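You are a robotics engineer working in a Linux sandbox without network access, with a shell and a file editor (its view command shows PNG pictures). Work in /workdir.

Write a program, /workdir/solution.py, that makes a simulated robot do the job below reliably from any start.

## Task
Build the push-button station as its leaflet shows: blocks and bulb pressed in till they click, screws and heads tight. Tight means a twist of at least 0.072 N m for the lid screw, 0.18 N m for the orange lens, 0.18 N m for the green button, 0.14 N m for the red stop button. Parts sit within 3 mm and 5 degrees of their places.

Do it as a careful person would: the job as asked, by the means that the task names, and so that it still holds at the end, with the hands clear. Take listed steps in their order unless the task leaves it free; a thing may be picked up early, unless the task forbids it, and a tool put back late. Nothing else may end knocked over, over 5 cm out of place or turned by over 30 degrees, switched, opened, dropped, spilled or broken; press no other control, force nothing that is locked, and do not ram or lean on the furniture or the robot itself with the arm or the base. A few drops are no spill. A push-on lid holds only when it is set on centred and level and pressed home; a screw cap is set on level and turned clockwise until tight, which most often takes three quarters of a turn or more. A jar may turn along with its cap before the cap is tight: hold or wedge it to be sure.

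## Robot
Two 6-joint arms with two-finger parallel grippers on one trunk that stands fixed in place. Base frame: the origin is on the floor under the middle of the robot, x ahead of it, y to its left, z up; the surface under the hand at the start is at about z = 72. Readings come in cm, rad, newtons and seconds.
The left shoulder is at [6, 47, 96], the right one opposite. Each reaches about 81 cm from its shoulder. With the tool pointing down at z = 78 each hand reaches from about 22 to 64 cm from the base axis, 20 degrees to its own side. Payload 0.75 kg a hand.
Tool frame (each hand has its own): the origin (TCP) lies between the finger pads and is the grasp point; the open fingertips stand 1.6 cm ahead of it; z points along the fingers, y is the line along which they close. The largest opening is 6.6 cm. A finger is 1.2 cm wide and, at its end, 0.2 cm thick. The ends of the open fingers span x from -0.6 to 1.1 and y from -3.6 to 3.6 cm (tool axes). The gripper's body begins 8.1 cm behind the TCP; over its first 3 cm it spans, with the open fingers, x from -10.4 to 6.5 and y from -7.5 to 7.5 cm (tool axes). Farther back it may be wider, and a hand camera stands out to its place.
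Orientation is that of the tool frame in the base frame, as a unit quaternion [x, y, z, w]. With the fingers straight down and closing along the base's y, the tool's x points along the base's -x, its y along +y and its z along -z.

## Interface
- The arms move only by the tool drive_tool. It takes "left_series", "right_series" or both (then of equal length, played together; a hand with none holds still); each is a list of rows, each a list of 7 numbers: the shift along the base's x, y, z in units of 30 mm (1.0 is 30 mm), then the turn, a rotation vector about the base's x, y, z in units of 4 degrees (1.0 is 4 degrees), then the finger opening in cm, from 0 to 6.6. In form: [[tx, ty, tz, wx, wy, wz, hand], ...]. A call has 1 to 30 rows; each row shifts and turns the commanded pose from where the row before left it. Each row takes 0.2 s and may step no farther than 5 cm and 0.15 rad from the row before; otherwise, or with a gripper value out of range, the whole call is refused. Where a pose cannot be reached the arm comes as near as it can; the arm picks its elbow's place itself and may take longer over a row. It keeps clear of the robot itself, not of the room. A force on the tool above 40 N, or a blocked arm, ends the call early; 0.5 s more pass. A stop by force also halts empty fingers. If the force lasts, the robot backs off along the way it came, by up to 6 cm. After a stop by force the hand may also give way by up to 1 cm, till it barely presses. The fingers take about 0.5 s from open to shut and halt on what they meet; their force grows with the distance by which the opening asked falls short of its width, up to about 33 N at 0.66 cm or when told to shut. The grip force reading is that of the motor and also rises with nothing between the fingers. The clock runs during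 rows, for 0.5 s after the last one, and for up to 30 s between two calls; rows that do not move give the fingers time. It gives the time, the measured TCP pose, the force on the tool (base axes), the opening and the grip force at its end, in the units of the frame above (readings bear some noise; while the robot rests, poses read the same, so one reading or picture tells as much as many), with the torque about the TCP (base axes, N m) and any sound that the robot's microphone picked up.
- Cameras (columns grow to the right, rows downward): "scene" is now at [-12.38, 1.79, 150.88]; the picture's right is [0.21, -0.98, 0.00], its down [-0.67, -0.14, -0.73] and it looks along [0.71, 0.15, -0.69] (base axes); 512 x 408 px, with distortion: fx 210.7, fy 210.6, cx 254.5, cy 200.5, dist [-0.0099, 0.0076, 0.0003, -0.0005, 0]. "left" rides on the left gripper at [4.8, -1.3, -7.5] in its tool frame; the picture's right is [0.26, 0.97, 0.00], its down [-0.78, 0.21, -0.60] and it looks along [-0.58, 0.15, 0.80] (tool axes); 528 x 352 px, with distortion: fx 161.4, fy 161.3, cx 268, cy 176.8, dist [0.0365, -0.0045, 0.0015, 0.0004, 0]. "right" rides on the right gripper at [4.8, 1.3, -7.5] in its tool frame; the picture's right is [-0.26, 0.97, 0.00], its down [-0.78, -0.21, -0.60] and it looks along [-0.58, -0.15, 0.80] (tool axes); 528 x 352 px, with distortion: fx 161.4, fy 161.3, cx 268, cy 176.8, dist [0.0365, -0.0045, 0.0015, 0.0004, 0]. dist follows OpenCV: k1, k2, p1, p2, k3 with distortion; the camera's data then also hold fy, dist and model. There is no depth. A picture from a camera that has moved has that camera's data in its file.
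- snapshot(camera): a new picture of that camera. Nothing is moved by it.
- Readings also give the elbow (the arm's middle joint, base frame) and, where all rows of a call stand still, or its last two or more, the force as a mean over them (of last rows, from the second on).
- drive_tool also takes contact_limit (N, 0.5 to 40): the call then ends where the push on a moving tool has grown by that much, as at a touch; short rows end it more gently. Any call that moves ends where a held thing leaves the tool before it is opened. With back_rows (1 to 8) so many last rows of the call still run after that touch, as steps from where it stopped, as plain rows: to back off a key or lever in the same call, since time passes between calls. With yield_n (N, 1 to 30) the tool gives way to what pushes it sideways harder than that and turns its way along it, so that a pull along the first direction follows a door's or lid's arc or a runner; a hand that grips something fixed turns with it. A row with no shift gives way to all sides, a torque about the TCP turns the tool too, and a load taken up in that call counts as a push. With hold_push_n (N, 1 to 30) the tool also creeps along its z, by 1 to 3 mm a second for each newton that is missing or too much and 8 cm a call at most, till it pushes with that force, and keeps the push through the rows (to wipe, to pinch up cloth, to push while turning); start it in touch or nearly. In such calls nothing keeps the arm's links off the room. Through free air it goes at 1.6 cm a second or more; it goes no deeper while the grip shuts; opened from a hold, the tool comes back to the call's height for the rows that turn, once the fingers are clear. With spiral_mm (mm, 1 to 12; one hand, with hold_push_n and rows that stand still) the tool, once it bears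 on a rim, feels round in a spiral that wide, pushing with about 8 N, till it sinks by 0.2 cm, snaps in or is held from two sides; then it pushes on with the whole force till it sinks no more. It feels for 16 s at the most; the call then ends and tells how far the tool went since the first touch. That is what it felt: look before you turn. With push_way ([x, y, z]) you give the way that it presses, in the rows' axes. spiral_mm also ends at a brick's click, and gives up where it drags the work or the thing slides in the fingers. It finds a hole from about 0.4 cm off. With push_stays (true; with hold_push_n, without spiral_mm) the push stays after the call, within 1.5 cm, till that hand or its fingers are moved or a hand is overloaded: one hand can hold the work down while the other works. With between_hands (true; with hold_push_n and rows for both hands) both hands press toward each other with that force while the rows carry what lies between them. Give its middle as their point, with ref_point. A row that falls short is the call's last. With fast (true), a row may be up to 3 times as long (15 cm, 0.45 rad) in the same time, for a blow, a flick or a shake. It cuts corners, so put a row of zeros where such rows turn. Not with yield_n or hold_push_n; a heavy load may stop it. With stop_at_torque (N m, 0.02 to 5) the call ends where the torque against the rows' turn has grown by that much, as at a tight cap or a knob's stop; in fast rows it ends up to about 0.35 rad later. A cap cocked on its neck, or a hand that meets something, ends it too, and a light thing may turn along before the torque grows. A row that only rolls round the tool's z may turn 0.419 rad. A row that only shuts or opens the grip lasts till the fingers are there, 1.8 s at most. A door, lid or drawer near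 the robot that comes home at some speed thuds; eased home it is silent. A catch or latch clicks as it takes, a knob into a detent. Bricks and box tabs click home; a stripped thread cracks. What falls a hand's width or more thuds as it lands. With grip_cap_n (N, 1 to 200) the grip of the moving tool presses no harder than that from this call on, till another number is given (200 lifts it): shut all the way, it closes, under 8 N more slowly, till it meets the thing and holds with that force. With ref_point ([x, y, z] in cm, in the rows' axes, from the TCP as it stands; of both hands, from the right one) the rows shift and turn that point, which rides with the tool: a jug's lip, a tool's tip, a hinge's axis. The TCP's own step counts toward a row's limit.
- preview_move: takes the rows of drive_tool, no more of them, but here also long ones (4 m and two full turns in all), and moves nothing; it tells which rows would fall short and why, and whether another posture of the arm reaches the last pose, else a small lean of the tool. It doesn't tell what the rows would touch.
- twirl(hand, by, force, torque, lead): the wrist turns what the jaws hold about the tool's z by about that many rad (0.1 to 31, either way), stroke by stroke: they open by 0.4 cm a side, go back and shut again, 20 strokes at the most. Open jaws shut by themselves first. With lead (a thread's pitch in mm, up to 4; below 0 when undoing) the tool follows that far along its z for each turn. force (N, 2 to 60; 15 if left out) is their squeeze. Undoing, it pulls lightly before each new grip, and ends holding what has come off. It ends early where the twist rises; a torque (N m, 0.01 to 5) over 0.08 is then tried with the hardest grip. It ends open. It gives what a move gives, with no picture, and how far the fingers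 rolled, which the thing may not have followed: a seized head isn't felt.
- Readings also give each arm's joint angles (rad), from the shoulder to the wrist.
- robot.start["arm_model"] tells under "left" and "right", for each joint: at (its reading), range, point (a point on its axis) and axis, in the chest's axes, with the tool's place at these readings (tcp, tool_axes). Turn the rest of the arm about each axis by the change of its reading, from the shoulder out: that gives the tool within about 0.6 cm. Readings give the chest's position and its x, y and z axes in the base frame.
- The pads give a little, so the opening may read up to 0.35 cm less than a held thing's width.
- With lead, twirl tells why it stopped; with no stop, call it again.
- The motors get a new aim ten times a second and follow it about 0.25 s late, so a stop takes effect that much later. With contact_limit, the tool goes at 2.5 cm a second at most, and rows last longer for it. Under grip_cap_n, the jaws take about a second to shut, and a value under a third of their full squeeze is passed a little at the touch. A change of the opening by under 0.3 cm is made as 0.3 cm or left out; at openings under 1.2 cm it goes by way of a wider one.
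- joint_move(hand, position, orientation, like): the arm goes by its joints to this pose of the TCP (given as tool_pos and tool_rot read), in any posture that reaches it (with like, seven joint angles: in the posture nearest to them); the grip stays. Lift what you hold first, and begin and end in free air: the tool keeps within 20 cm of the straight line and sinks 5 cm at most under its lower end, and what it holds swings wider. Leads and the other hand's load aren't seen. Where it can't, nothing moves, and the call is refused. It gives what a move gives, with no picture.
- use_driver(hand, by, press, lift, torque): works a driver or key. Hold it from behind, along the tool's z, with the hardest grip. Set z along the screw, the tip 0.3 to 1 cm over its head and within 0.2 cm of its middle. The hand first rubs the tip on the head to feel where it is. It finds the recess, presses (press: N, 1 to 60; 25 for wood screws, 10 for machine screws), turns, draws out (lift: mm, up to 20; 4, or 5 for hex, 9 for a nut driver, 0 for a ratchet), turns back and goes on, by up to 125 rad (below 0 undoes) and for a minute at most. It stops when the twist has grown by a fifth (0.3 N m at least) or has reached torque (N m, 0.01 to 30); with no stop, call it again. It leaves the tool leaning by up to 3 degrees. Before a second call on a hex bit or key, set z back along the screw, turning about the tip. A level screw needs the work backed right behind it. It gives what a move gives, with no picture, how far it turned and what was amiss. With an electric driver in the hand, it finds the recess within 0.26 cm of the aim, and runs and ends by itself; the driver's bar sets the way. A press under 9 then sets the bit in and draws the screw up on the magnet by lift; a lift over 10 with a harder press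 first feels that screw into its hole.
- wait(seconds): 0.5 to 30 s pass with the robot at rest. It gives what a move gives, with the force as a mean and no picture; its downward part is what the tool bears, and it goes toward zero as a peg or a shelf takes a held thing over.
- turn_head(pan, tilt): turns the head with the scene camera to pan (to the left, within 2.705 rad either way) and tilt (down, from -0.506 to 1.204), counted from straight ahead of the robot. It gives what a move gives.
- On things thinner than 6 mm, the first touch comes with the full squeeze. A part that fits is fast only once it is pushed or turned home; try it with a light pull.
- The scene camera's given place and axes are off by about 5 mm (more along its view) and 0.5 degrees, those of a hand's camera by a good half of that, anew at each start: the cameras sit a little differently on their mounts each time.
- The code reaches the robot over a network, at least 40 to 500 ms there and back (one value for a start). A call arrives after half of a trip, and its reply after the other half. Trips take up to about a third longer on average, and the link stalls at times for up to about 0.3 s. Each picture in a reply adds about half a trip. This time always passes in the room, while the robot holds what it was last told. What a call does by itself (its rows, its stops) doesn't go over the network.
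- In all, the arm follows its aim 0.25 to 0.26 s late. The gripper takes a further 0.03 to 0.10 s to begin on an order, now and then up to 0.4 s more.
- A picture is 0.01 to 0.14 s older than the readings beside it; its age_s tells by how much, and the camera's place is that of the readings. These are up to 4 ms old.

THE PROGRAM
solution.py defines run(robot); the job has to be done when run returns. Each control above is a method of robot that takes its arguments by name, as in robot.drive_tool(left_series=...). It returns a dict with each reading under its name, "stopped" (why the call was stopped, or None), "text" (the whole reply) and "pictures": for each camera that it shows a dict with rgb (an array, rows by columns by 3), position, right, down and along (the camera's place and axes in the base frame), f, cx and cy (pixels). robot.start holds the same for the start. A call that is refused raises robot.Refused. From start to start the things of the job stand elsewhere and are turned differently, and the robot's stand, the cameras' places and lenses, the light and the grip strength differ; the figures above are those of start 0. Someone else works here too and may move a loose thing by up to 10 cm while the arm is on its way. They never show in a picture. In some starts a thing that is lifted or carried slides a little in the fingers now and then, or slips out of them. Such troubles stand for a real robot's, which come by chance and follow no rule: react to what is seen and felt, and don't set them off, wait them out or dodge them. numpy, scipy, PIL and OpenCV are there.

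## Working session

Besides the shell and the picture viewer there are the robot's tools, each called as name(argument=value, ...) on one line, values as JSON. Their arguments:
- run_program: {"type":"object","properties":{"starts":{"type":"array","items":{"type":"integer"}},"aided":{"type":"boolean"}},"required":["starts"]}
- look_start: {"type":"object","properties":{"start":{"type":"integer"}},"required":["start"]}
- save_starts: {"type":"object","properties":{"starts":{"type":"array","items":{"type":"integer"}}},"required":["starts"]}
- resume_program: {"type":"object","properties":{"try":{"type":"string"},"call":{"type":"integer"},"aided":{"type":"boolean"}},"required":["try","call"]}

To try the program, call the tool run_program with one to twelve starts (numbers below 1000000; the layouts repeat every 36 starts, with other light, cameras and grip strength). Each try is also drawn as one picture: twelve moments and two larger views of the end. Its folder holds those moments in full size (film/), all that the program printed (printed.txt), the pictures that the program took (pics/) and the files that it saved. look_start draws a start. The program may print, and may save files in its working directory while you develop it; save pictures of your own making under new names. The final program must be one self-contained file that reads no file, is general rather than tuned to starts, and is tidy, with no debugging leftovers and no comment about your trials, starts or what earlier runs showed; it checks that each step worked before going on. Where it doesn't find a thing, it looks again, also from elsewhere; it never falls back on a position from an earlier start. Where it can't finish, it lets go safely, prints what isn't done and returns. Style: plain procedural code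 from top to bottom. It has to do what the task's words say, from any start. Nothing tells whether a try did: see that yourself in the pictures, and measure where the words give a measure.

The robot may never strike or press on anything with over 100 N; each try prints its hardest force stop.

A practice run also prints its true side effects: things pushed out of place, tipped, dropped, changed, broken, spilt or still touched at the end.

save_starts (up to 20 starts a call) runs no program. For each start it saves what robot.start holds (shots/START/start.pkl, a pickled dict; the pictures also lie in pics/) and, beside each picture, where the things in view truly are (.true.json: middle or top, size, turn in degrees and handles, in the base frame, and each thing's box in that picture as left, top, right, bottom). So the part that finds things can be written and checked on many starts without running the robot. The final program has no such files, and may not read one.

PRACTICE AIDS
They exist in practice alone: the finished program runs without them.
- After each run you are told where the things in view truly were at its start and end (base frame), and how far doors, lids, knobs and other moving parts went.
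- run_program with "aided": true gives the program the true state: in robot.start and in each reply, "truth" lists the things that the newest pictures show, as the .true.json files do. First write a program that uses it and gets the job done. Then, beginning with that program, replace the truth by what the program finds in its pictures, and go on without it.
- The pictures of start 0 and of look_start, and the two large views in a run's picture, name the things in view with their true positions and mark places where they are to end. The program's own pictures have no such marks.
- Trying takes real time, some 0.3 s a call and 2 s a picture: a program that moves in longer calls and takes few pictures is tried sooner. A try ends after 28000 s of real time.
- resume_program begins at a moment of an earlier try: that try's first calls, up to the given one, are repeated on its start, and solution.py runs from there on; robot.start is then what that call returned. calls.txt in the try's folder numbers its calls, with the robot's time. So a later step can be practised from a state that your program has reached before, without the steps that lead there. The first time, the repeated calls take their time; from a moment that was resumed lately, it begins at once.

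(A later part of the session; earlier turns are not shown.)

```bash
cd /workdir; cat src/45_room* src/50_survey*
```

```text
# ---------------------------------------------------------------- what stands in the way
# A relief is a map of the highest thing over each spot of the bench.

MAP_CORNER, MAP_STEP, MAP_SIZE = np.array([10.0, -70.0]), 0.2, (450, 700)
BODY_POINTS = np.array([(x, y, -8.1) for x in np.linspace(-10.4, 6.5, 7) for y in np.linspace(-7.5, 7.5, 6)]
                       + [(x, y, -20) for x in (-5, 5) for y in (-4, 4)])


def finger_points(gap):
    return np.array([(x, side * (gap / 2 + y), 1.6 - back)
                     for back in (0, 0.3, 0.6, 1, 1.5, 2.1, 2.8, 3.6, 4.6, 6.2) for side in (1, -1)
                     for x in np.linspace(-0.17 - 0.36 * back, 0.81 + 0.28 * back, 3)
                     for y in (0.1 * back, min(0.22 + 0.43 * back, 2.8))])


def solids_of(cell, name):
    shape, T = {"board": FIXTURES, "case": CASE, "leaflet": EASEL}.get(name) or PARTS[name]["shape"], cell["poses"][name]
    back = inverse(T)
    return [(apply(T, corners), planes @ back) for corners, planes in shape["solids"]]


def solids_about(cell, without=()):
    """The solids of the robot's deck and of everything that is known to stand on the bench."""
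    return [solid for name in cell["poses"] if name not in without for solid in solids_of(cell, name)] + DECK["solids"]


def station_shape(cell):
    return join(CASE, *[moved(PARTS[name]["shape"], T) for name, T in cell["fitted"].items()])


def move_station(cell, T):
    """Notes a new pose of the case, and with it of all that is fitted to it."""
    case = standing(*T[:2, 3], BOARD_TOP, yaw_of(T))
    cell["poses"].update({name: case @ place for name, place in cell["fitted"].items()}, case=case)


def widened(heights, radius):
    return cv2.dilate(heights, cv2.getStructuringElement(cv2.MORPH_ELLIPSE, (2 * round(radius / MAP_STEP) + 1,) * 2))


def relief(cell, without=()):
    """The relief as it is ("fine") and with a margin ("wide")."""
    fine = np.full(MAP_SIZE, TABLE, np.float32)
    for corners, _ in sorted(solids_about(cell, without), key=lambda solid: solid[0][:, 2].max()):
        outline = cv2.convexHull(((corners[:, 1::-1] - MAP_CORNER[::-1]) / MAP_STEP * 16).astype(np.int32))
        cv2.fillConvexPoly(fine, outline, corners[:, 2].max(), shift=4)
    return {"fine": fine, "wide": widened(fine, 1.6)}


def height_at(heights, points):
    cells = np.rint((points[..., :2] - MAP_CORNER) / MAP_STEP).astype(int)
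    return heights[cells[..., 0].clip(0, MAP_SIZE[0] - 1), cells[..., 1].clip(0, MAP_SIZE[1] - 1)]


def clearance(heights, T, points):
    """How high above a relief the lowest of some points is, for one pose of them or for many."""
    placed = apply(T, points)
    return (placed[..., 2] - height_at(heights, placed)).min(-1)


def travel(cell, arm, T, opening=None):
    """Takes the tool to T by its joints, lifting it and what it holds over all that lies on the way."""
    if not arm["synced"]:
        synchronise(cell, arm)
    start, end = arm["q"], readings_for(arm, T)
    path = np.linspace(start, end, int((np.abs(end - start) / (0.06, 0.06, 0.1, 0.14, 0.12, 0.14)).max()) + 2)
    cloud = [finger_points(arm["gap"]), BODY_POINTS] + ([] if opening is None else [finger_points(opening)])
    if arm["holds"]:
        cloud.append(apply(arm["in hand"], PARTS[arm["holds"]]["shape"]["edges"][::4, :3]))
    room, tools = relief(cell)["wide"], np.array([tool_pose(arm, q) for q in path])
    lifts = np.pad((1.5 - clearance(room, tools, np.vstack(cloud))).clip(0, 15), 1)
    lifts = np.max([lifts[:-2], lifts[1:-1], lifts[2:]], axis=0)
    lifts = np.minimum(np.maximum.accumulate(lifts), np.maximum.accumulate(lifts[::-1])[::-1])
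    path[:, 1] -= lifts / np.linalg.norm((tools[:, :3, 3] - shoulder(arm["hand"]))[:, :2], axis=1)
    follow(cell, arm, [*path, end], opening)
# ---------------------------------------------------------------- survey and calibration

def pointing(hand, place, tilt, swing=0.0, roll=0.0):
    """A tool pose whose fingers lean by tilt, away from the shoulder and then swung aside (degrees)."""
    x, y = (np.asarray(place) - shoulder(hand))[:2]
    swing = radians(swing) * SIDE[hand]
    return pose(rot_z(atan2(y, x) + swing) @ rot_y(-radians(tilt)) @ DOWN @ rot_z(swing + radians(roll) * SIDE[hand]), place)


def viewpoint(cell, arm, spot, ahead, tilt=0.0, swing=0.0, roll=0.0):
    """A tool pose that points at a spot from a distance; it leans or stands back as far as reach and room ask."""
    room, cloud = relief(cell)["wide"], np.vstack([finger_points(6.6), BODY_POINTS])
    for _ in range(60):
        T = pointing(arm["hand"], spot, tilt, swing, roll) @ shift(-ahead * Z)
        q = readings_for(arm, T)
        if q[2] < 0.6 or q[1] > 1.15:
            tilt, swing, ahead = min(tilt + 3, 50), 0.9 * swing, ahead + (tilt == 50)
        elif clearance(room, T, cloud) < 1.5:
            ahead += 1
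        else:
            break
    return T


def park(cell, arm):
    T = pointing(arm["hand"], (38, 46 * SIDE[arm["hand"]], 100), 10)
    if np.linalg.norm(difference(T, tool_pose(arm))[:3]) > 6:
        travel(cell, arm, T)


def make_way(cell, arm):
    """Parks the other arm."""
    park(cell, next(other for other in cell["arms"].values() if other is not arm))


def find_case(view):
    """Roughly where a view from the head shows the case's grey base amid the board's wood."""
    xs, ys = np.meshgrid(np.arange(15, 85, 0.5), np.arange(-45, 45, 0.5), indexing="ij")
    ground = sample(view["rgb"].astype(np.float32), project(view, np.stack([xs, ys, 0 * xs + 74.5], -1))[0]) + 8
    warmth = np.log(ground[..., 0] / ground[..., 2])
    wood = np.where(warmth > np.median(warmth[warmth > 0.3]) + 0.35, 0.25, warmth.clip(0.15, 0.5))
    guesses = []
    for yaw in np.radians(np.arange(-30, 31, 10)):
        grid = np.abs(np.stack(np.meshgrid(*[np.arange(-16, 16.1, 0.5)] * 2, indexing="ij"), -1) @ rot_z(yaw)[:2, :2])
        inside, around = (grid < (5.5, 11.5)).all(-1), (grid < (8, 14.5)).all(-1)
        around &= ~inside
        score = cv2.filter2D(wood, -1, (around / around.sum() - inside / inside.sum()).astype(np.float32))
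        guesses.append((score.max(), standing(xs.flat[score.argmax()], ys.flat[score.argmax()], BOARD_TOP, yaw)))
    return max(guesses, key=lambda guess: guess[0])[1]


def find_leaflet(view, board):
    """Roughly where a view from the head shows the bright leaflet behind the board."""
    edges = LEAFLET["edges"][::2]
    inward = unit(np.cross(edges[:, 6:9], edges[:, 3:6]))
    poses = np.array([board @ standing(x, y, TABLE - BOARD_TOP, radians(yaw))
                      for x, y, yaw in product(range(18, 38), range(-26, 27), range(-24, 25, 4))])
    brightness = view["rgb"].min(2).astype(np.float32)
    inside, outside = (sample(brightness, project(view, apply(poses, edges[:, :3] + k * inward))[0]) for k in (0.8, -0.8))
    return poses[(inside - outside).clip(-30, 60).mean(1).argmax()]


def find_station(cell):
    """Rough places of the case, the board and the leaflet, from the head's camera."""
    poses = cell["poses"]
    for tilt in (0.9, 1.05, 0.75):
        take_readings(cell, cell["robot"].turn_head(pan=0.0, tilt=tilt))
        view = view_of(cell["robot"].snapshot(camera="scene")["pictures"]["scene"])
        guesses = [find_case(view)] + [poses[name] for name in poses if name == "case"]
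        case, case_found, _ = best_fit([fit([view], station_shape(cell), T, lying_near(T, 1, 5), (4, 3, 2)) for T in guesses])
        guesses = [case @ shift(-4 * X)] + [poses[name] for name in poses if name == "board"]
        board, board_found, _ = best_fit([fit([view], BOARD, T, lying_near(T, 2, 5), (8, 4, 2)) for T in guesses])
        if case_found > 0.3 and board_found > 0.3:
            poses.update(board=board, leaflet=find_leaflet(view, board))
            move_station(cell, case)
            return
    raise Setback("the case was not found")


def lying_near(T, shift_sd, turn_sd):
    return near_pose(T, (shift_sd, shift_sd, 0.01), (0.05, 0.05, turn_sd))


def survey_poses(cell, arm):
    """Poses from which a hand sees its side of the bench."""
    side, board = SIDE[arm["hand"]], cell["poses"]["board"]
    stops = [(-12, 38, 20, 0, 0, 0), (2, 40, 20, 0, 0, 60), (15, 35, 20, 10, 0, -20), (15, 20, 19, 10, 0, -30),
             (13, 4, 19, 20, 0, -40), (0, 20, 19, 0, 0, 40), (-13, 20, 19, 0, 0, -30), (-13, 2, 19, 0, 0, -50)]
    return [viewpoint(cell, arm, apply(board, (x, y * side, 0)), *rest) for x, y, *rest in stops]


def calibration_poses(cell, arm):
    """Poses from which a hand sees the case, with its wrist bent and rolled in many ways."""
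    side, case = SIDE[arm["hand"]], cell["poses"]["case"]
    stops = [(-7, -4, 11, 35, -60, -60), (-7, 8, 9, 0, 0, -150), (3, 7, 10, 35, 70, -70), (5, -4, 10, 40, 0, 0),
             (-1, 1, 10, 20, 0, 80), (-12, 14, 10, -20, 0, 150)]
    return [viewpoint(cell, arm, apply(case, (x, y * side, 4)), *rest) for x, y, *rest in stops]


def close_poses(cell, arm, spot, without=()):
    """Poses from which a hand sees a spot from near by and from three sides, as free from other things as can be."""
    others, choices = solids_about(cell, without), []
    for turn in (0, 45, -45, 90, -90):
        poses = [viewpoint(cell, arm, spot, 6, tilt, swing - turn, turn - swing) for tilt, swing in ((15, 70), (0, 0), (15, -70))]
        eyes = [(T @ MOUNT[arm["hand"]])[:3, 3] for T in poses]
        choices.append((sum(hidden(eye, spot + np.array([X, -X, Y, -Y]) + 0.6 * Z, others).sum() for eye in eyes), poses))
        if not choices[-1][0]:
            break
    return min(choices, key=lambda choice: choice[0])[1]


def look_from(cell, arm, poses):
    make_way(cell, arm)
    views = []
    for T in poses:
        travel(cell, arm, T, 6.6)
        views.append(photograph(cell, arm))
    return views


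def camera_offset(hand, views):
    """How the camera sits on its mount, from the outline of the open fingers in the mean of several pictures."""
    view = {**views[0], "tone": np.mean([v["tone"] for v in views], axis=0), "camera": MOUNT[hand], "solids": []}
    outline = moved({**fingers(view["gap"]), "solids": []}, inverse(MOUNT[hand]))
    starts = [shift((x, y, z)) @ MOUNT[hand] for x in (-0.3, 0.3) for y in (-0.3, 0.3) for z in (-0.7, 0, 0.7)]
    fits = [fit([view], outline, T, near_pose(MOUNT[hand], 0.5, 0.2), (24, 12, 5, 2)) for T in starts]
    T = best_fit(fits)[0]
    return difference(MOUNT[hand] @ inverse(T) @ MOUNT[hand], MOUNT[hand])


def locate_camera(view, scene):
    """The pose of a camera that may be some degrees off, from the edges of the scene; and the share found."""
    camera = view["camera"]
    seen = moved(scene, inverse(camera))
    turns = [(0, 0, 0), (1, 1, 1), (1, -1, -1), (-1, 1, -1), (-1, -1, 1)]
    fits = [fit([view], seen, camera @ pose(rot(0.04 * np.array(turn))), near_pose(camera, 1, 5), (14, 8, 4, 2))
            for turn in turns]
    T, found, _ = best_fit(fits)
    return camera @ inverse(T) @ camera, found


def camera_slopes(view, errors):
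    """How the camera of a view is nudged by each of its arm's errors."""
    here = camera_at(view["hand"], errors, view["q"])
    return np.stack([difference(camera_at(view["hand"], errors + 1e-5 * axis, view["q"]), here) / 1e-5
                     for axis in np.eye(17)], axis=1)


def calibrate(cell, arm, views):
    """Finds an arm's errors from its pictures of the board and the case."""
    hand, poses = arm["hand"], cell["poses"]
    expected, spread = np.r_[np.zeros(11), camera_offset(hand, views)], np.r_[ERROR_SPREAD[:11], [1e-4] * 6]
    scene = join(moved(BOARD, poses["board"]), moved(station_shape(cell), poses["case"]))
    located = [(view, *locate_camera(place_view(view, expected), scene)) for view in views]
    trust = 1 / np.r_[[0.15] * 3, [0.006] * 3]
    slopes = np.array([camera_slopes(view, expected) * trust[:, None] for view in views])
    misses = np.array([difference(camera, view["camera"]) * trust for view, camera, _ in located])
    weights = quality = np.array([found ** 4 for _, _, found in located]) / 0.6 ** 4
    for _ in range(8):
        normal = np.einsum("n,nij,nik->jk", weights, slopes, slopes) + np.diag(spread ** -2.0)
        change = np.linalg.solve(normal, np.einsum("n,nij,ni->j", weights, slopes, misses))
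        weights = quality / (1 + ((misses - slopes @ change) ** 2).mean(1))
    arm["errors"] = expected + change


def adjust_together(cell, views):
    """Refines both arms' errors and the places of board and case on all edges. Returns the lesser share found."""
    spread = np.r_[ERROR_SPREAD[:11], ERROR_SPREAD[:11], [0.7, 0.7, 0.03] * 2]
    columns = {"left": slice(0, 11), "right": slice(11, 22), "board": slice(22, 25), "case": slice(25, 28)}
    arms, poses, shapes = cell["arms"], cell["poses"], {"board": BOARD, "case": station_shape(cell)}
    for reach in (5, 3, 2, 2):
        evidence = []
        for view in views:
            errors = arms[view["hand"]]["errors"]
            by_errors = camera_slopes(place_view(view, errors), errors)[:, :11]
            for name, shape in shapes.items():
                slopes, *rest = edge_evidence(view, shape, poses[name], reach)
                lever = np.cross(poses[name][:3, 3] - view["camera"][:3, 3], slopes[:, :3])
                wide = np.zeros((len(slopes), len(spread)))
                wide[:, columns[view["hand"]]] = -np.c_[slopes[:, :3], slopes[:, 3:] + lever] @ by_errors
                wide[:, columns[name]] = slopes[:, [0, 1, 5]]
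                evidence.append((wide, *rest))
        known = np.r_[arms["left"]["errors"][:11], arms["right"]["errors"][:11], np.zeros(6)] / spread
        step = best_step(evidence, 3 * known, np.diag(3 / spread), reach)[0]
        for hand, arm in arms.items():
            arm["errors"][:11] += step[columns[hand]]
        for name in shapes:
            poses[name] = nudge(poses[name], np.insert(step[columns[name]], 2, [0, 0, 0]))
    move_station(cell, poses["case"])
    for view in views:
        place_view(view, arms[view["hand"]]["errors"])
    return min(edges_found(views, shape, poses[name]) for name, shape in shapes.items())


def survey(cell):
    """Looks over the whole bench with both hands, to calibrate them and to place the station. Returns the pictures."""
    arms, poses = cell["arms"].values(), cell["poses"]
    for arm in arms:
        park(cell, arm)
    for afresh in ("case" not in poses, True, True):
        if afresh:
            find_station(cell)
        views = []
        for arm in arms:
            own = look_from(cell, arm, survey_poses(cell, arm) + calibration_poses(cell, arm))
            if afresh:
                calibrate(cell, arm, own)
            park(cell, arm)
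            views += own
        found = adjust_together(cell, views)
        debug("survey", cell, found, dump=views)
        if found > 0.4:
            poses["leaflet"] = fit(views, LEAFLET, poses["leaflet"], lying_near(poses["leaflet"], 1, 3), (12, 6, 3))[0]
            return views
    raise Setback("the arms could not be calibrated")
```

```bash
cd /workdir; cat src/60_finding* src/70_planning*
```

```text
# ---------------------------------------------------------------- finding loose parts
# A colour is log(red / green), log(blue / green) and log(brightness), each taken against the board's wood
# in the same light; then the spread of these three.

COLOURS = {"wood": (0, 0, -0.05, 0.04, 0.06, 0.35), "mat": (-0.24, 0.3, -0.06, 0.05, 0.06, 0.13),
           "white": (-0.2, 0.31, 0.35, 0.05, 0.06, 0.2), "black": (-0.19, 0.3, -0.95, 0.07, 0.09, 0.3),
           "red": (0.85, 0.22, -0.8, 0.22, 0.1, 0.5), "green": (-0.9, -0.18, 0.1, 0.2, 0.15, 0.5),
           "orange": (0.36, -0.5, -0.2, 0.08, 0.3, 0.5), "yellow": (0, -0.85, 0.1, 0.05, 0.3, 0.5),
           "cream": (-0.13, -0.05, 0.15, 0.035, 0.06, 0.3)}
CONFUSED = [{"steel", "white"}, {"steel", "black"}, {"cream", "white"}, {"cream", "yellow"}, {"orange", "red"}]
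PATCH, OUTLINE = 72, 44
POSSIBLE, LIKELY, SURE = 0.18, 0.28, 0.42


def on_bench(cell, points):
    local = apply(inverse(cell["poses"]["board"]), points)
    return (local[..., 0] > -19) & (local[..., 0] < 30) & (np.abs(local[..., 1] - 2) < 53)


def tints(cell, view):
    """For each colour, how likely each pixel of a view is to show it (0 to 255)."""
    if "tints" in view:
        return view["tints"]
    red, green, blue = np.log(cv2.GaussianBlur(view["rgb"].astype(np.float32), (0, 0), 0.6) + 10).transpose(2, 0, 1)
    features = np.array([red - green, blue - green, green])
    coarse = features[:, 2::4, 2::4].copy()
    ground = on_level(view, np.indices(coarse.shape[1:]).reshape(2, -1).T[:, ::-1] * 4 + 2, BOARD_TOP)
    local = np.abs(apply(inverse(cell["poses"]["board"]), ground)).reshape(*coarse.shape[1:], 3)
    on_board = (local < (16.2, 36.7, 1)).all(-1)
    covered, on_case = (hidden(view["camera"][:3, 3], ground, solids, 0).reshape(on_board.shape)
                        for solids in (view["solids"] + solids_about(cell, [*PARTS, "case"]), solids_of(cell, "case")))
    bare = on_bench(cell, ground).reshape(on_board.shape) & ~covered & ~on_case
    coarse[:2, ~on_board] -= np.float32(COLOURS["mat"][:2])[:, None]
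    cast = np.median(coarse[:2, bare | (bare.sum() < 100)], axis=1)[:, None, None]
    weight = np.float32(bare & (np.abs(coarse[:2] - cast).sum(0) < 0.15)) + 1e-4
    for _ in range(2):
        shade = cv2.GaussianBlur(coarse[2] * weight, (0, 0), 4) / cv2.GaussianBlur(weight, (0, 0), 4)
        weight /= 1 + ((coarse[2] - shade) / 0.12) ** 2
    features[:2] -= cast
    features[2] -= cv2.resize(shade, green.shape[::-1])
    odds = {}
    for colour, numbers in COLOURS.items():
        mean, spread = np.float32(numbers).reshape(2, 3, 1, 1)
        odds[colour] = (1 + (((features - mean) / spread) ** 2).sum(0) / 6) ** -5 / np.sqrt(spread.prod())
    odds["mat"] *= cv2.resize(np.float32(1.01 - on_board), green.shape[::-1])
    total = sum(odds.values())
    odds["steel"] = odds["white"] + odds["black"]
    view["tints"] = {colour: np.uint8(255 * (1.5 * part / total - 0.3).clip(0, 1)) for colour, part in odds.items()}
    view["tints"]["open"] = cv2.resize(cv2.erode(np.uint8(255 * ~covered), None), green.shape[::-1])
    return view["tints"]


def clear_views(views, spot, others, count):
    """The nearest views that have a free sight of a spot."""
    probes = spot + 1.2 * np.array([X, -X, Y, -Y, 0.5 * Z])
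    rated = []
    for view in views:
        eye = view["camera"][:3, 3]
        seen = (in_picture(view, *project(view, probes)) & ~hidden(eye, probes, view["solids"] + others)).mean()
        if seen > 0.5:
            rated.append((np.linalg.norm(eye - spot) / seen ** 2, view))
    return [view for _, view in sorted(rated, key=lambda entry: entry[0])[:count]]


def backdrop(cell, name):
    """The known solids in two lists: those that could be taken for a part by their colour, and the others."""
    own, alike, unlike = PARTS[name]["colour"], list(DECK["solids"]), []
    for other in cell["poses"].keys() - {name}:
        for k, solid in enumerate(solids_of(cell, other)):
            colour = own
            if other in PARTS:
                colour = PARTS[other]["colour"] if PARTS[other]["paint"][k][1] else "steel"
            elif other == "case":
                colour = "black" if k else "white"
            (alike if colour == own or {colour, own} in CONFUSED else unlike).append(solid)
    return alike, unlike


def telling(cell, view, part, points, solids, margin):
    """At which points a part would stand out in a view against its backdrop, and at which against the bare bench."""
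    eye = view["camera"][:3, 3]
    ground = eye + (points - eye) * ((BOARD_TOP + 0.02 + margin - eye[2]) / np.minimum(points[:, 2:] - eye[2], -0.1))
    alike, unlike = first_hit(eye, ground, view["solids"] + solids[0], -margin), first_hit(eye, ground, solids[1], -margin)
    gap = np.linalg.norm(points - eye, axis=1) - unlike * np.linalg.norm(ground - eye, axis=1)
    clear = on_bench(cell, ground) & (alike >= unlike) & ((unlike == 1) | (gap < 0.7 * part["radius"]))
    return clear, clear & (unlike == 1)


def patch_of(cell, view, part, spot, solids):
    """The part's colours in a view, on a square that faces the camera around a spot."""
    eye = view["camera"][:3, 3]
    along = unit(spot - eye)
    right = unit(np.cross(view["camera"][:3, 1], along))
    axes, step = np.array([right, np.cross(along, right), along]), part["radius"] / 17
    points = spot + (np.indices((PATCH, PATCH)).reshape(2, -1).T[:, ::-1] - PATCH / 2) * step @ axes[:2]
    pixels, depth = project(view, points.reshape(PATCH, PATCH, 3))
    known, bare = (mask.reshape(PATCH, PATCH) & in_picture(view, pixels, depth, 1)
                   for mask in telling(cell, view, part, points, solids, 0))
    own, grey = (sample(tints(cell, view)[colour], pixels) * mask / np.float32(255)
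                 for colour, mask in ((part["colour"], known), ("steel", bare)))
    layers = np.dstack([np.maximum(own, 0.35 * grey), np.maximum(grey, 0.35 * own), known - own])
    return {"eye": eye, "axes": axes, "spot": spot, "scale": np.linalg.norm(spot - eye) / step, "layers": layers,
            "coloured": own.sum()}


def in_patch(patch, points):
    local = (points - patch["eye"]) @ patch["axes"].T
    return local[..., :2] / local[..., 2:] * patch["scale"]


def silhouettes(patch, part, poses):
    """For each pose, where a patch would show the part's colour, and where its other materials."""
    drawn = np.zeros((len(poses), OUTLINE, OUTLINE, 2), np.float32)
    placed = [apply(poses, corners) for corners, _ in part["paint"]]
    polygons = [np.int32((0.97 * in_patch(patch, corners) + OUTLINE / 2) * 16) for corners in placed]
    for k, order in enumerate(np.argsort([-corners.mean(1) @ patch["axes"][2] for corners in placed], axis=0).T):
        for j in order:
            cv2.fillConvexPoly(drawn[k], cv2.convexHull(polygons[j][k]), (1, 0) if part["paint"][j][1] else (0, 1), shift=4)
    return drawn


def overlap(patches, part, poses, shifts):
    """How well the part's outline covers its colours (0 to 1), at each pose moved by each shift."""
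    common, either = 0, 30
    for patch in patches:
        corners = np.rint(in_patch(patch, patch["spot"] + shifts) + (PATCH - OUTLINE) / 2).clip(0, PATCH - OUTLINE)
        windows = np.array([patch["layers"][y:y + OUTLINE, x:x + OUTLINE] for x, y in corners.astype(int)])
        drawn = silhouettes(patch, part, poses)
        common += np.tensordot(drawn, windows[..., :2], ((1, 2, 3),) * 2)
        either += np.tensordot(drawn[..., 0] + drawn[..., 1], windows[..., 2], ((1, 2),) * 2) + patch["coloured"]
    return common / either


def upright(up):
    """The least rotation that turns a direction upward."""
    return rot(unit(np.cross(up, Z) + 1e-9 * Y) * acos(np.clip(up[2], -1, 1)))


def resting(part, R, spot, level):
    """The pose of a part that is turned by R, with its middle over a spot and its lowest point at a level."""
    x, y = spot[:2] - (R @ part["middle"])[:2]
    return pose(R, (x, y, level - (part["corners"] @ R[2]).min()))


def turned_up(part, ups):
    """Rotations that bring each of a part's directions upward, in all the turns in which it looks different."""
    return [rot_z(2 * pi * k / 24) @ upright(up) for up in ups for k in range(24 // part["turns"] if abs(up[2]) > 0.999 else 24)]


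def ways_to_lie(cell, part, spot):
    """Poses in which a part may lie near a spot: on the board, on the mat or across the step between them."""
    board = cell["poses"]["board"]
    local = apply(inverse(board), spot)[:2]
    beyond = np.abs(local) - (16.5, 37)
    edge = np.cross(Z, board[:3, beyond.argmax()]) * np.sign(local[beyond.argmax()])
    grounds = [(0, BOARD_TOP)] * int(beyond.max() < 1.5) + [(0, TABLE)] * int(beyond.max() > 0)
    grounds += [(radians(14), TABLE), (radians(28), TABLE)] * int(-1 < beyond.max() < 3)
    return [resting(part, rot(tilt * edge) @ R, spot, level) for tilt, level in grounds for R in turned_up(part, part["rests"])]


def ways_to_lodge(cell, name, spot):
    """Poses in which a part may have lodged on what stands at a spot, if anything does."""
    part, heights = PARTS[name], relief(cell, [name])["fine"]
    if height_at(heights, spot + 0.5 * np.array([X, -X, Y, -Y])).max() < BOARD_TOP + 0.3:
        return []
    ups = unit([up for up in product((-1, 0, 1), repeat=3) if any(up) and (part["turns"] < ROUND or up[0] >= 0 == up[1])])
    poses = np.array([resting(part, R, spot, BOARD_TOP) for R in turned_up(part, ups)])
    poses[:, 2, 3] -= clearance(heights, poses, part["shape"]["edges"][::3, :3])
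    return list(poses)


def screw_hole(cell, name, spot):
    """The hole of the screws' holder that lies at a spot, if the part is a screw."""
    holes = apply(cell["poses"]["board"], SCREW_HOLES)
    return next((hole for hole in holes if name.endswith("screw") and np.linalg.norm((hole - spot)[:2]) < 1), None)


def in_sight(views, part, T, others):
    """1 if most of a part at T would be seen in one of the views, less if it would be hidden or inside other things."""
    points = apply(T, part["shape"]["edges"][::5, :3])
    return min(1.3 * max(1 - hidden(view["camera"][:3, 3], points, others, 0.2).mean() for view in views), 1)


def recognise(cell, views, name, spot):
    """The pose near a spot that best fits a part, and its score (0 to 1)."""
    part, others, hole = PARTS[name], solids_about(cell, [name]), screw_hole(cell, name, spot)
    views = clear_views(views, spot if hole is None else hole, others, 3)
    if not views:
        return None, 0
    if hole is not None:
        T = standing(*hole[:2], BOARD_TOP)
        return fit(views, SCREW, T, near_pose(T, (0.2, 0.2, 0.05), 0.5), (5, 3, 2), others)[:2]
    solids, lodged = backdrop(cell, name), ways_to_lodge(cell, name, spot)
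    patches = [patch_of(cell, view, part, spot, solids) for view in views]
    poses = ways_to_lie(cell, part, spot) + lodged + [T for other, T in cell["poses"].items() if other == name and lodged]
    shifts = np.array(list(product(range(-7, 8), range(-7, 8), (-4, 0) if lodged else [0]))) * part["radius"] / 10
    scores = overlap(patches, part, np.array(poses), shifts)
    results, tried = [(None, 0)], []
    for k in np.argsort(-scores.max(1))[:60]:
        T = shift(shifts[scores[k].argmax()]) @ poses[k]
        fresh = all(np.linalg.norm(difference(T, other)[3:]) > 0.4 for other in tried)
        if len(tried) < (10 if lodged else 4) and scores[k].max() > max(0.25, scores.max() - 0.1) and fresh:
            tried.append(T)
            level = (part["rests"] @ T[2, :3]).max() > 0.999
            for height_sd, tilt_sd, belief in [(0.04, 0.3, 1)] * int(level) + [(0.3, 8, 0.88 if level else 0.95)]:
                prior = near_pose(T, (*[0.2 + part["radius"] / 20] * 2, height_sd), (tilt_sd, tilt_sd, 8))
                T, found, _ = fit(views, part["shape"], T, prior, (int(3 + part["radius"]), 4, 2, 2), others)
                covered = overlap(patches, part, T[None], np.zeros((1, 3)))[0, 0]
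                belief *= in_sight(views, part, T, others) * (0.85 if name.endswith("plate") and T[2, 2] < 0 else 1)
                results.append((T, belief * covered ** 0.6 * found))
    return best_fit(results)


def likely_spots(cell, views, name, count):
    """The spots of the bench at which the views agree most on a part's colour."""
    part, solids = PARTS[name], backdrop(cell, name)
    plan = np.stack(np.meshgrid(np.arange(-18.5, 29, 0.5), np.arange(-50, 55, 0.5), [0], indexing="ij"), -1)[:, :, 0]
    points = apply(cell["poses"]["board"], plan)
    heights = relief(cell, ["leaflet", *(PARTS.keys() - cell["fitted"].keys())])["fine"]
    points[..., 2] = cv2.blur(height_at(heights, points), (3, 3)) + part["lying height"]
    votes, weights = 0, 0.3
    for view in views:
        pixels, depth = project(view, points)
        weight = (25 / np.linalg.norm(points - view["camera"][:3, 3], axis=-1).clip(22)) ** 3
        weight *= in_picture(view, pixels, depth) * sample(tints(cell, view)["open"], pixels) / 255
        vote = weight * sample(tints(cell, view)[part["colour"]], pixels) / 255
        vote[vote > 0.01] *= telling(cell, view, part, points[vote > 0.01], solids, 0.25)[0]
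        votes, weights = votes + vote, weights + weight
    size = 0.6 * np.ptp(part["corners"][:, :2], axis=0).mean()
    agreement = cv2.GaussianBlur(votes / weights, (0, 0), size) - 1.5 * cv2.GaussianBlur(votes / weights, (0, 0), 2.5 * size)
    spots = []
    for _ in range(count):
        spots.append(points.reshape(-1, 3)[agreement.argmax()])
        agreement[np.linalg.norm((points - spots[-1])[..., :2], axis=-1) < max(3, size)] = -1
    return spots


def note_part(cell, views, name, T):
    """Keeps the pose of a part. The lid's ends are alike but for its ribs."""
    if name == "lid":
        T = max((T, T @ pose(rot_z(pi))), key=lambda turned: edges_found(views, join(RIBS, {**LID, "edges": LID["edges"][:0]}), turned))
    cell["poses"][name] = T


def search(cell, views):
    """Looks all over the views for the parts that are still loose. Keeps, as leads, other spots where each might be."""
    loose = [name for name in PARTS if name not in cell["fitted"] and name not in cell["done"]]
    for name in loose:
        cell["poses"].pop(name, None)
    for name in sorted(loose, key=lambda name: (name.endswith("plate"), -PARTS[name]["radius"])):
        taken = [middle_of(cell, other) for other in loose if other in cell["poses"]]
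        holes = list(apply(cell["poses"]["board"], SCREW_HOLES)) if name.endswith("screw") else []
        finds = []
        for spot in holes + likely_spots(cell, views, name, 7):
            if all(np.linalg.norm((spot - other)[:2]) > 1.8 for other in taken) and all(find[1] < SURE for find in finds):
                finds.append((*recognise(cell, views, name, spot), spot))
        finds.sort(key=lambda find: -find[1])
        if finds and finds[0][1] > POSSIBLE:
            note_part(cell, views, name, finds[0][0])
            finds = [find for find in finds[1:] if find[1] > POSSIBLE]
        cell["leads"][name] = [spot for _, _, spot in finds[:3]]


def middle_of(cell, name):
    return apply(cell["poses"][name], PARTS[name]["middle"])


def nearest_arm(cell, spot):
    return cell["arms"]["left" if spot[1] > 0 else "right"]


def inspect(cell, name, spot):
    """Takes a close look for a part at a spot. Returns its pose, the score and the pictures."""
    arm = nearest_arm(cell, spot)
    views = look_from(cell, arm, close_poses(cell, arm, spot, [name]))
    T, score = recognise(cell, views, name, spot)
    debug("inspect", cell, views[1], PARTS[name]["shape"], shift(spot) if T is None else T, name, score, spot, dump=views)
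    return T, score, views


def locate(cell, name):
    """Measures where a loose part lies. If it is not where it was, the whole bench is searched anew."""
    for enough in (LIKELY, POSSIBLE):
        if enough == POSSIBLE:
            search(cell, survey(cell))
        best = (None, 0, [])
        for spot in ([middle_of(cell, name)] if name in cell["poses"] else []) + cell["leads"].pop(name, []):
            if best[1] < SURE:
                best = best_fit([best, inspect(cell, name, spot)])
        if best[1] > enough:
            return note_part(cell, best[2], name, best[0])
    raise Setback(f"the {name} was not found")
# ---------------------------------------------------------------- planning grips and regrips

def grips_of(part):
    """Every way to hold a part: the tool's poses in the part's frame, the widths gripped and the costs."""
    grips = []
    for middle, axis, width, cost in part["grips"]:
        points = finger_points(width + 0.15)
        for turn, flip, bite in product(np.radians(range(0, 360, 10)), (1, -1), part["bites"]):
            along = rot(turn * axis) @ (X if axis[2] else -Z)
            R = np.c_[np.cross(flip * axis, along), flip * axis, along]
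            G = pose(R, middle - R @ (PAD_X, 0, FINGER_TIP - bite))
            placed = apply(G, points)
            if not any(((placed @ planes[:, :3].T + planes[:, 3]).max(1) < 0).any() for _, planes in part["shape"]["solids"]):
                grips.append((G, width, cost + 1.5 * (part["bites"][0] - bite)))
    return [np.array(column) for column in zip(*grips)]


def alike(part, T):
    """The poses in which a part looks as it does at T, as far as they matter for gripping it."""
    turns = part["turns"]
    if turns == ROUND and abs(T[2, 2]) < 0.75:
        T, turns = T @ pose(rot_z(atan2(T[2, 1], T[2, 0]))), 2
    return [T @ pose(rot_z(2 * pi * k / turns)) for k in range(turns)]


def posture_cost(q):
    """High where the arm is near its limits or nearly straight in the elbow or the wrist."""
    within = ((q > JOINT_LOW + 0.1) & (q < JOINT_HIGH - (0.1, 0.02, 0.1, 0.1, 0.1, 0.1))).all(-1)
    within &= (q[..., 2] > 0.5) & (np.abs(q[..., 3]) < 2) & (q[..., 4] > 0.22)
    return np.where(within, 6 * (1.05 - q[..., 2]).clip(0) ** 2 + 3 * (0.75 - q[..., 4]).clip(0) ** 2
                    + 0.01 * q[..., 5] ** 2, np.inf)


def holding_costs(arm, room, poses, grips):
    """For each pose of a part and each grip, how awkward it is to take the part or to let it go."""
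    tools, widths, _ = grips
    heights = np.einsum("pi,gij->pgj", poses[:, 2, :3], tools[:, :3, :3])
    costs = np.full(heights.shape[:2], np.inf)
    for width in np.unique(widths):
        p, g = np.nonzero((heights[..., 2] < -0.45) & (np.abs(heights[..., 1]) < 0.6) & (widths == width))
        T = poses[p] @ tools[g]
        cost = posture_cost(readings_for(arm, T)) + 0.4 * np.arccos(-T[:, 2, 2].clip(-1, 1)) ** 2 + 2 * T[:, 2, 1] ** 2
        p, g, T, cost = (column[np.isfinite(cost)] for column in (p, g, T, cost))
        tight = clearance(room["fine"], T, np.vstack([finger_points(width + 0.1), finger_points(width + 0.6)]))
        spread = clearance(room["fine"], T, finger_points(width + 1.5))
        body = clearance(room["wide"], T, BODY_POINTS)
        cost += 4 * (0.15 - tight).clip(0) + 0.3 * (spread < 0) + 0.7 * (1 - body).clip(0) ** 2
        costs[p, g] = np.where((tight > 0) & (body > -1.5), cost, np.inf)
    return costs


def free_spots(cell, room, radius):
    """Bare spots of the board on which a part can be put down: one handy for each arm and two between them."""
    bare = np.uint8(np.abs(room["fine"] - BOARD_TOP) < 0.05)
    space = cv2.distanceTransform(bare, cv2.DIST_L2, 5)[::5, ::5] * MAP_STEP
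    points = np.dstack([*(np.indices(space.shape) * 5 * MAP_STEP + MAP_CORNER[:, None, None]), 0 * space + BOARD_TOP])
    left, right = (np.linalg.norm((points - shoulder(hand))[..., :2], axis=-1) for hand in SIDE)
    cramped = 4 * (radius + 3.5 - space).clip(0) + 1000 * (space < radius + 0.7)
    if cell["lane"]:
        cramped += 1000 * ((points @ cell["lane"]["solids"][0][1][:, :3].T + cell["lane"]["solids"][0][1][:, 3]).max(-1) < radius + 1)
    spots = []
    for cost in (np.abs(left - 44), np.abs(right - 44), 2 * np.maximum(left, right), 2 * np.maximum(left, right)):
        if cramped.min() < 1000:
            spots.append(points.reshape(-1, 3)[(cost + cramped + 0.05 * np.abs(points[..., 1])).argmin()])
            cramped = cramped + 1000 * (np.linalg.norm(points - spots[-1], axis=-1) < 5)
    return spots


def resting_places(cell, room, part):
    """Poses in which a part can be put down on the board, each with its cost."""
    return [(resting(part, R, spot, BOARD_TOP), 1.5 + 0.3 * k) for spot in free_spots(cell, room, part["radius"])
            for k, up in enumerate(part["rests"][:part["steady"]]) for R in turned_up(part, [up])]


def plan(cell, name, goals):
    """The first move of the easiest way to bring a part to one of the goal poses, with regrips where needed."""
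    part, room = PARTS[name], relief(cell, [name])
    arms, grips = list(cell["arms"].values()), grips_of(part)
    for stops in ([], resting_places(cell, room, part)):
        places = [(cell["poses"][name], np.inf)] + [(T, 0) for T in goals] + stops
        owner, poses = map(np.array, zip(*[(k, T) for k, (place, _) in enumerate(places) for T in alike(part, place)]))
        final = (owner > 0) & (owner <= len(goals))
        costs = np.array([holding_costs(arm, room, poses, grips) for arm in arms]) * (1 + final[:, None])
        tolls, remaining = np.array([toll for _, toll in places])[owner], np.where(final, 0, np.inf)
        for _ in range(4):
            leaving = costs + remaining[:, None]
            taking = costs + leaving.min(1, keepdims=True) + grips[2]
            best = np.minimum.reduceat(taking.min((0, 2)), np.searchsorted(owner, range(len(places))))
            remaining = np.where(final, 0, best[owner] + tolls)
        if best[0] < 1.7:
            break
    if not np.isfinite(best[0]):
        raise Setback(f"there is no way to take the {name} to its place")
    first = taking[:, owner == 0]
    hand, start, grip = np.unravel_index(first.argmin(), first.shape)
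    end = leaving[hand, :, grip].argmin()
    return {"arm": arms[hand], "from": poses[start], "to": poses[end], "final": final[end], "grip": grips[0][grip],
            "width": grips[1][grip], "cost": best[0]}


def costs_as_held(cell, arm, poses):
    """How awkward it is to bring the held part to each of some poses, as it now sits in the hand."""
    grips = [np.array([inverse(arm["in hand"])]), np.array([arm["gap"]]), None]
    return holding_costs(arm, relief(cell), np.array(poses), grips)[:, 0]
```

```bash
cd /workdir; cat src/80_handling* src/85_fitting* src/86_tightening*
```

```text
# ---------------------------------------------------------------- picking up and putting down

TIPS, PADS = np.array([PAD_X, 0, FINGER_TIP]), np.array([PAD_X, 0, 0.4])


def opening_for(cell, name, T, width):
    """The widest useful opening at which the fingers have room at T."""
    room = relief(cell, [name])["fine"]
    roomy = [extra for extra in (2.0, 1.5, 1.0) if clearance(room, T, finger_points(width + extra + 0.3)) > 0]
    return width + max(roomy, default=0.6)


def grip(cell, arm):
    set_fingers(cell, arm, 0, 1)
    set_fingers(cell, arm, 0, 2)


def lift(cell, arm, height):
    shift_command(cell, arm, [k * Z for k in (0.5, *np.linspace(1.2, height, round(height)))])


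def fit_in_hand(view, shape, in_hand, others):
    """Fits a part that is pinched between the fingers: it can slide along the pads and pivot between them."""
    tool, pads = view["tool"], shift(TIPS - 0.3 * Z)
    spread = np.r_[0.11, 0.07, 0.11, np.radians([2, 6, 2])]

    def prior(T):
        return difference(inverse(tool) @ T @ inverse(in_hand) @ pads, pads) / spread

    T, found, length = fit([view], shape, tool @ in_hand, prior, (8, 4, 2, 2), others)
    return inverse(tool) @ T, found * length / (length + 20)


def look_at_hand(cell, arm):
    """Measures how the held part sits between the fingers.

    Returns the picture, with the part as a solid in it, and whether the part was made out.
    """
    view, shape, others = photograph(cell, arm), PARTS[arm["holds"]]["shape"], solids_about(cell)
    in_hand, found = first = fit_in_hand(view, shape, arm["as gripped"], others)
    if found < 0.7:
        slides = [pose(rot_y(angle), TIPS + (x, 0, z)) @ shift(-TIPS) @ arm["as gripped"]
                  for x, z, angle in product((-0.4, 0, 0.4), (-0.3, 0.15, 0.6), (-0.5, 0, 0.5))]
        slid = best_fit([fit_in_hand(view, shape, T, others) for T in slides])
        if slid[1] > found + 0.1:
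            in_hand, found = slid
            arm["as gripped"] = in_hand
    debug("hand", cell, view, shape, view["tool"] @ in_hand, first[1], found, difference(in_hand @ inverse(arm["in hand"]) @ shift(TIPS), shift(TIPS)), arm["gap"])
    arm["in hand"] = in_hand
    view["solids"] = view["solids"] + moved(shape, view["tool"] @ in_hand)["solids"]
    return view, found > 0.22 and arm["gap"] > 0.2


def pick(cell, name, move):
    """Takes a loose part from where it is seen at the last moment."""
    arm, part, width = move["arm"], PARTS[name], move["width"]
    T = move["from"] @ move["grip"]
    make_way(cell, arm)
    travel(cell, arm, shift(4.5 * unit(Z - T[:3, 2])) @ T, 6.6)
    view, prior = photograph(cell, arm), near_pose(move["from"], (0.3, 0.3, 0.05), (0.7, 0.7, 4))
    seen, found, _ = fit([view], part["shape"], move["from"], prior, (6, 3, 2), solids_about(cell, [name]))
    debug("hover", cell, view, part["shape"], seen, found, difference(seen, move["from"]))
    if found < 0.22:
        raise Setback(f"the {name} is not where it was")
    if part["turns"] == ROUND:
        seen = seen @ pose(rot_z(-yaw_of(inverse(move["from"]) @ seen)))
    T = seen @ move["grip"]
    arm["opening"] = opening_for(cell, name, T, width)
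    align(cell, arm, shift(0.6 * Z) @ T, TIPS, 0.1)
    lower(cell, arm, TIPS, apply(T, TIPS))
    grip(cell, arm)
    debug("grip", cell, arm["gap"], width, difference(tool_pose(arm), T))
    off = difference(inverse(T) @ tool_pose(arm), pose())
    arm["in hand"] = arm["as gripped"] = inverse(move["grip"] @ pose(rot_y(off[4]), off[:3] * (1, 0, 1)))
    arm["holds"] = name
    cell["poses"].pop(name)
    glide(cell, arm, shift(4 * Z) @ tool_pose(arm))
    if not (-0.45 < arm["gap"] - width < 0.3 and look_at_hand(cell, arm)[1]):
        raise Setback(f"the {name} was not gripped")


def let_go(cell, arm):
    name, T = arm["holds"], tool_pose(arm)
    cell["poses"][name], arm["holds"] = T @ arm["in hand"], None
    set_fingers(cell, arm, opening_for(cell, name, T, arm["gap"] + 0.1), 3)
    lift(cell, arm, 4)


def carry(cell, arm, goal, height):
    """Brings the held part to a height above a goal, also if it slides on the way. Returns the picture from there."""
    for _ in range(4):
        before = arm["in hand"]
        if not np.isfinite(costs_as_held(cell, arm, [shift(Z) @ goal])[0]):
            break
        travel(cell, arm, shift(height * Z) @ goal @ inverse(before))
        view, held = look_at_hand(cell, arm)
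        if held and np.linalg.norm(difference(arm["in hand"], before) * (1, 1, 1, 3, 3, 3)) < 0.5:
            return view
    raise Setback(f"the {arm['holds']} has slid in the fingers")


def put_down(cell, arm, goal):
    carry(cell, arm, goal, 3)
    middle, T = apply(arm["in hand"], PARTS[arm["holds"]]["middle"]), goal @ inverse(arm["in hand"])
    align(cell, arm, shift(0.5 * Z) @ T, middle, 0.5)
    lower(cell, arm, middle, apply(T, middle) - 0.1 * Z)
    let_go(cell, arm)


def lay_aside(cell, arm):
    """Puts the held part on a free spot in whatever way the grip allows, feeling for the board."""
    room, part = relief(cell), PARTS[arm["holds"]]
    places, tolls = zip(*resting_places(cell, room, part))
    costs = costs_as_held(cell, arm, [shift(0.3 * Z) @ T for T in places]) + tolls
    if np.isfinite(costs.min()):
        T = places[costs.argmin()] @ inverse(arm["in hand"])
    else:
        spot = min(free_spots(cell, room, part["radius"]), key=lambda spot: np.linalg.norm(spot - shoulder(arm["hand"])))
        T = pointing(arm["hand"], spot, 10)
        T[2, 3] -= clearance(room["fine"], T, np.vstack([TIPS, apply(arm["in hand"], part["corners"])]))
    travel(cell, arm, shift(4 * Z) @ T)
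    align(cell, arm, shift(2 * Z) @ T, TIPS, 0.5)
    lower(cell, arm, TIPS, apply(T, TIPS) - Z)
    let_go(cell, arm)
# ---------------------------------------------------------------- fitting parts
# A "place" is a part's pose in the frame of the case.

FEELING = [0.04 * k ** 0.5 * np.array([cos(2.4 * k), sin(2.4 * k)]) for k in (0, *range(9))]


def station_in(cell, view):
    """Where the case, with all that is fitted to it, appears in a view, and the share of its edges found."""
    T, others = cell["poses"]["case"], solids_about(cell, ["case", *cell["fitted"]])
    result = fit([view], station_shape(cell), T, near_pose(T, (0.4, 0.4, 0.1), (0.5, 0.5, 2)), (8, 4, 2, 2), others)
    if result[1] < 0.6:
        starts = [T @ standing(x, y, 0, yaw) for x, y, yaw in product((-0.6, 0.6), (-0.6, 0.6), (-0.1, 0, 0.1))]
        result = best_fit([result] + [fit([view], station_shape(cell), start, near_pose(start, (0.5, 0.5, 0.1), (0.5, 0.5, 3)),
                                          (10, 5, 3, 2), others) for start in starts])
    debug("station", cell, view, station_shape(cell), result[0], result[1], difference(result[0], T))
    return result[:2]


def sight_station(cell, view):
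    seen, found = station_in(cell, view)
    if found < 0.35:
        cell["lost"] = True
        raise Setback("the case is not where it was")
    move_station(cell, seen)
    return seen


def held_pose(arm):
    return tool_pose(arm) @ arm["in hand"]


def feel_round(cell, arm):
    """Lets the held part seek its hole under a light push."""
    rows = {arm["hand"] + "_series": [[0] * 6 + [arm["opening"]]] * 3}
    take_readings(cell, cell["robot"].drive_tool(**rows, hold_push_n=3, spiral_mm=3, push_way=[0, 0, -1]))
    arm["aim"], arm["synced"] = arm["q"].copy(), False


def correct_depth(arm, excess):
    """A part that touches too high up is farther from the camera than it looked."""
    eye = inverse(tool_pose(arm)) @ camera_at(arm["hand"], arm["errors"], arm["q"])
    along = unit(arm["in hand"][:3, 3] - eye[:3, 3])
    arm["as gripped"] = shift(0.8 * np.clip(excess, -0.15, 0.3) * along) @ arm["in hand"]


def set_in(cell, arm, place):
    """Brings the held part over its place and feels its way past the rim."""
    name, clicks = arm["holds"], cell["clicks"]
    entry, proud = PARTS[name]["entry"], PARTS[name]["proud"]
    pivots = name.endswith(("screw", "plate"))
    for attempt, offset in enumerate(FEELING if pivots else FEELING[:5]):
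        goal = sight_station(cell, carry(cell, arm, cell["poses"]["case"] @ place, entry + 3)) @ place
        align(cell, arm, shift((entry + 0.5) * Z) @ goal @ inverse(arm["in hand"]), arm["in hand"][:3, 3], 0.3)
        goal = sight_station(cell, look_at_hand(cell, arm)[0]) @ place
        foot = arm["in hand"][:3, 3]
        align(cell, arm, shift((*offset, entry + 0.2)) @ goal @ inverse(arm["in hand"]), foot, 0.05)
        debug("aligned", cell, attempt, difference(held_pose(arm), goal))
        height = lower(cell, arm, foot, goal[:3, 3] + 0.5 * proud * Z, give=0.35)
        debug("lower", cell, entry - height, difference(held_pose(arm), goal), arm["force"])
        if height > entry - 0.19:
            correct_depth(arm, height - entry)
            if attempt and not pivots:
                feel_round(cell, arm)
                debug("felt", cell, difference(held_pose(arm), goal), arm["force"])
        if held_pose(arm)[2, 3] - goal[2, 3] <= entry - 0.19 or cell["clicks"] > clicks:
            height = lower(cell, arm, foot, goal[:3, 3] + 0.5 * proud * Z, give=0.4)
            view, seen = look_at_hand(cell, arm)
            off = difference(held_pose(arm), sight_station(cell, view) @ place) if seen else np.r_[height * Z, 0, 0, 0]
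            debug("settled", cell, height, off, arm["force"])
            if cell["clicks"] > clicks or (off[2] < proud + 0.25 and hypot(*off[:2]) < 0.5 and hypot(*off[3:5]) < 0.25):
                return
        lift(cell, arm, entry + 2.5)
    raise Setback(f"the {name} did not go in")


def press_home(cell, arm, clicks):
    """Presses harder and harder till more clicks than these have been heard."""
    aim = arm["aim"]
    for force in range(8, 44, 4):
        if cell["clicks"] == clicks and np.linalg.norm(arm["force"]) < 32:
            send(cell, arm, [aim + bearing(arm, -force * Z)] * 2)
            debug("press", cell, force, held_pose(arm)[:3, 3], arm["force"])
    send(cell, arm, [aim])
    if cell["clicks"] == clicks:
        raise Setback(f"the {arm['holds']} did not click")


def measure_fit(cell, arm, name, place):
    """How far a part sits from its place, as seen from three sides; None if it is not seen there."""
    shape, case = PARTS[name]["shape"], cell["poses"]["case"]
    views = look_from(cell, arm, close_poses(cell, arm, apply(case @ place, PARTS[name]["corners"].max(0) * Z), [name]))
    sightings = [station_in(cell, view) for view in views]
    move_station(cell, best_fit(sightings)[0])
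    case = cell["poses"]["case"]
    for view, (seen, _) in zip(views, sightings):
        view["camera"] = case @ inverse(seen) @ view["camera"]
    starts = [case @ place, shift(0.5 * Z) @ case @ place, cell["poses"][name]]
    T, found, _ = best_fit([fit(views, shape, T, near_pose(T, 0.3, 4), (6, 3, 2, 2), solids_about(cell, [name])) for T in starts])
    debug("check", cell, views[0], shape, T, name, found, difference(inverse(case) @ T, place), dump=views)
    cell["poses"][name] = T
    return difference(inverse(case) @ T, place) if found > 0.3 else None


def sits_well(name, off, proud):
    part = PARTS[name]
    if off is None:
        return False
    top = off[:3] + np.cross(off[3:], part["corners"].max(0) * Z)
    return (hypot(*top[:2]) < 0.3 and off[2] < proud + 0.15 and hypot(*off[3:5]) < 0.02 + 0.2 / part["radius"]
            and (part["turns"] == ROUND or abs(off[5]) < radians(4)))


def fetch(cell, name, goals):
    """Gets a part into a hand in a grip that suits one of the goals. Returns the arm and that goal."""
    for _ in range(6):
        locate(cell, name)
        move = plan(cell, name, goals)
        debug("PLAN", cell, name, move["arm"]["hand"], move["final"], move["cost"], move["width"], (move["from"] @ move["grip"])[:3, 2], (move["to"] @ move["grip"])[:3, 2])
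        pick(cell, name, move)
        if move["final"]:
            return move["arm"], move["to"]
        put_down(cell, move["arm"], move["to"])
    raise Setback(f"no good grip on the {name} was found")


def install(cell, name):
    """Brings a part to its place in the station, and checks that it sits there."""
    part, case = PARTS[name], cell["poses"]["case"]
    above = shift(0.5 * part["proud"] * Z)
    arm, goal = fetch(cell, name, [case @ shift(part["place"]) @ above])
    place, clicks = inverse(case) @ goal @ inverse(above), cell["clicks"]
    set_in(cell, arm, place)
    if name in SNAPS:
        press_home(cell, arm, clicks)
    let_go(cell, arm)
    off = measure_fit(cell, arm, name, place)
    if not sits_well(name, off, part["proud"]):
        raise Setback(f"the {name} does not sit in its place")
    cell["fitted"][name] = place
    for inside in SNAPS if name == "lid" else []:
        cell["fitted"].pop(inside, None), cell["poses"].pop(inside, None)
        cell["done"].append(inside)
# ---------------------------------------------------------------- tightening

def upright_cost(arm, spots):
    """How awkward it is for an arm to stand its hand upright over each of some spots."""
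    T = np.tile(pose(DOWN), (*spots.shape[:-1], 1, 1))
    T[..., :3, 3] = spots
    return posture_cost(readings_for(arm, T) * (1, 1, 1, 1, 1, 0))


def take_upright(cell, arm, name, roll, offset, extra=0):
    """Grips a threaded part from straight above, with its axis offset from the wrist's along the pads."""
    _, height, width = THREADS[name]

    def tool_for(case):
        spot = apply(case, PARTS[name]["place"] + (height + extra + FINGER_TIP) * Z)
        return pointing(arm["hand"], spot, 0) @ pose(rot_z(roll)) @ shift(-offset * X)

    travel(cell, arm, shift(3 * Z) @ tool_for(cell["poses"]["case"]), width + 1.2)
    T = tool_for(sight_station(cell, photograph(cell, arm)))
    align(cell, arm, shift(0.4 * Z) @ T, TIPS, 0.07)
    lower(cell, arm, TIPS, apply(T, TIPS), give=0.3)
    grip(cell, arm)
    debug("gripped", cell, apply(inverse(T) @ tool_pose(arm), TIPS) - TIPS, arm["force"], arm["gap"])
    return abs(arm["gap"] - width) < 0.3


def stroke(cell, arm, name, steps, offset, torque):
    """Grips a threaded part and turns it clockwise. Returns after how many rad the twist rose to a torque, or None."""
    held = take_upright(cell, arm, name, -sum(steps) / 2, offset)
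    start, way = arm["q"][5], -SIDE[arm["hand"]] * np.eye(6)[5]
    stop = held and drive(cell, arm, [arm["aim"] + way * angle for angle in np.cumsum(steps)], stop_at_torque=torque)
    turned = abs(arm["q"][5] - start)
    debug("turned", cell, name, torque, turned, bool(stop), arm["moment"][2], arm["force"], arm["gap"], spy=arm)
    set_fingers(cell, arm, THREADS[name][2] + 1.2, 3)
    lift(cell, arm, 3.2)
    return turned if stop and "torque" in stop else None


def tighten(cell, name):
    """Runs a threaded part down and then twists it well past what is asked, till a new grip meets that twist at once."""
    needed, place = THREADS[name][0], cell["fitted"][name]
    arm = min(cell["arms"].values(), key=lambda arm: upright_cost(arm, np.r_[cell["poses"][name][:2, 3], BOARD_TOP + 8]))
    make_way(cell, arm)
    for _ in range(12):
        if stroke(cell, arm, name, [0.2] * 28, 0.1, 0.8 * needed) is not None:
            if any((stroke(cell, arm, name, [0.1] * 16, 0.25, 1.25 * needed) or 9) < 0.8 for _ in range(2)):
                break
    else:
        raise Setback(f"the {name} did not get tight")
    if not sits_well(name, measure_fit(cell, arm, name, place), 0.1):
        raise Setback(f"the {name} is not screwed right down")
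```

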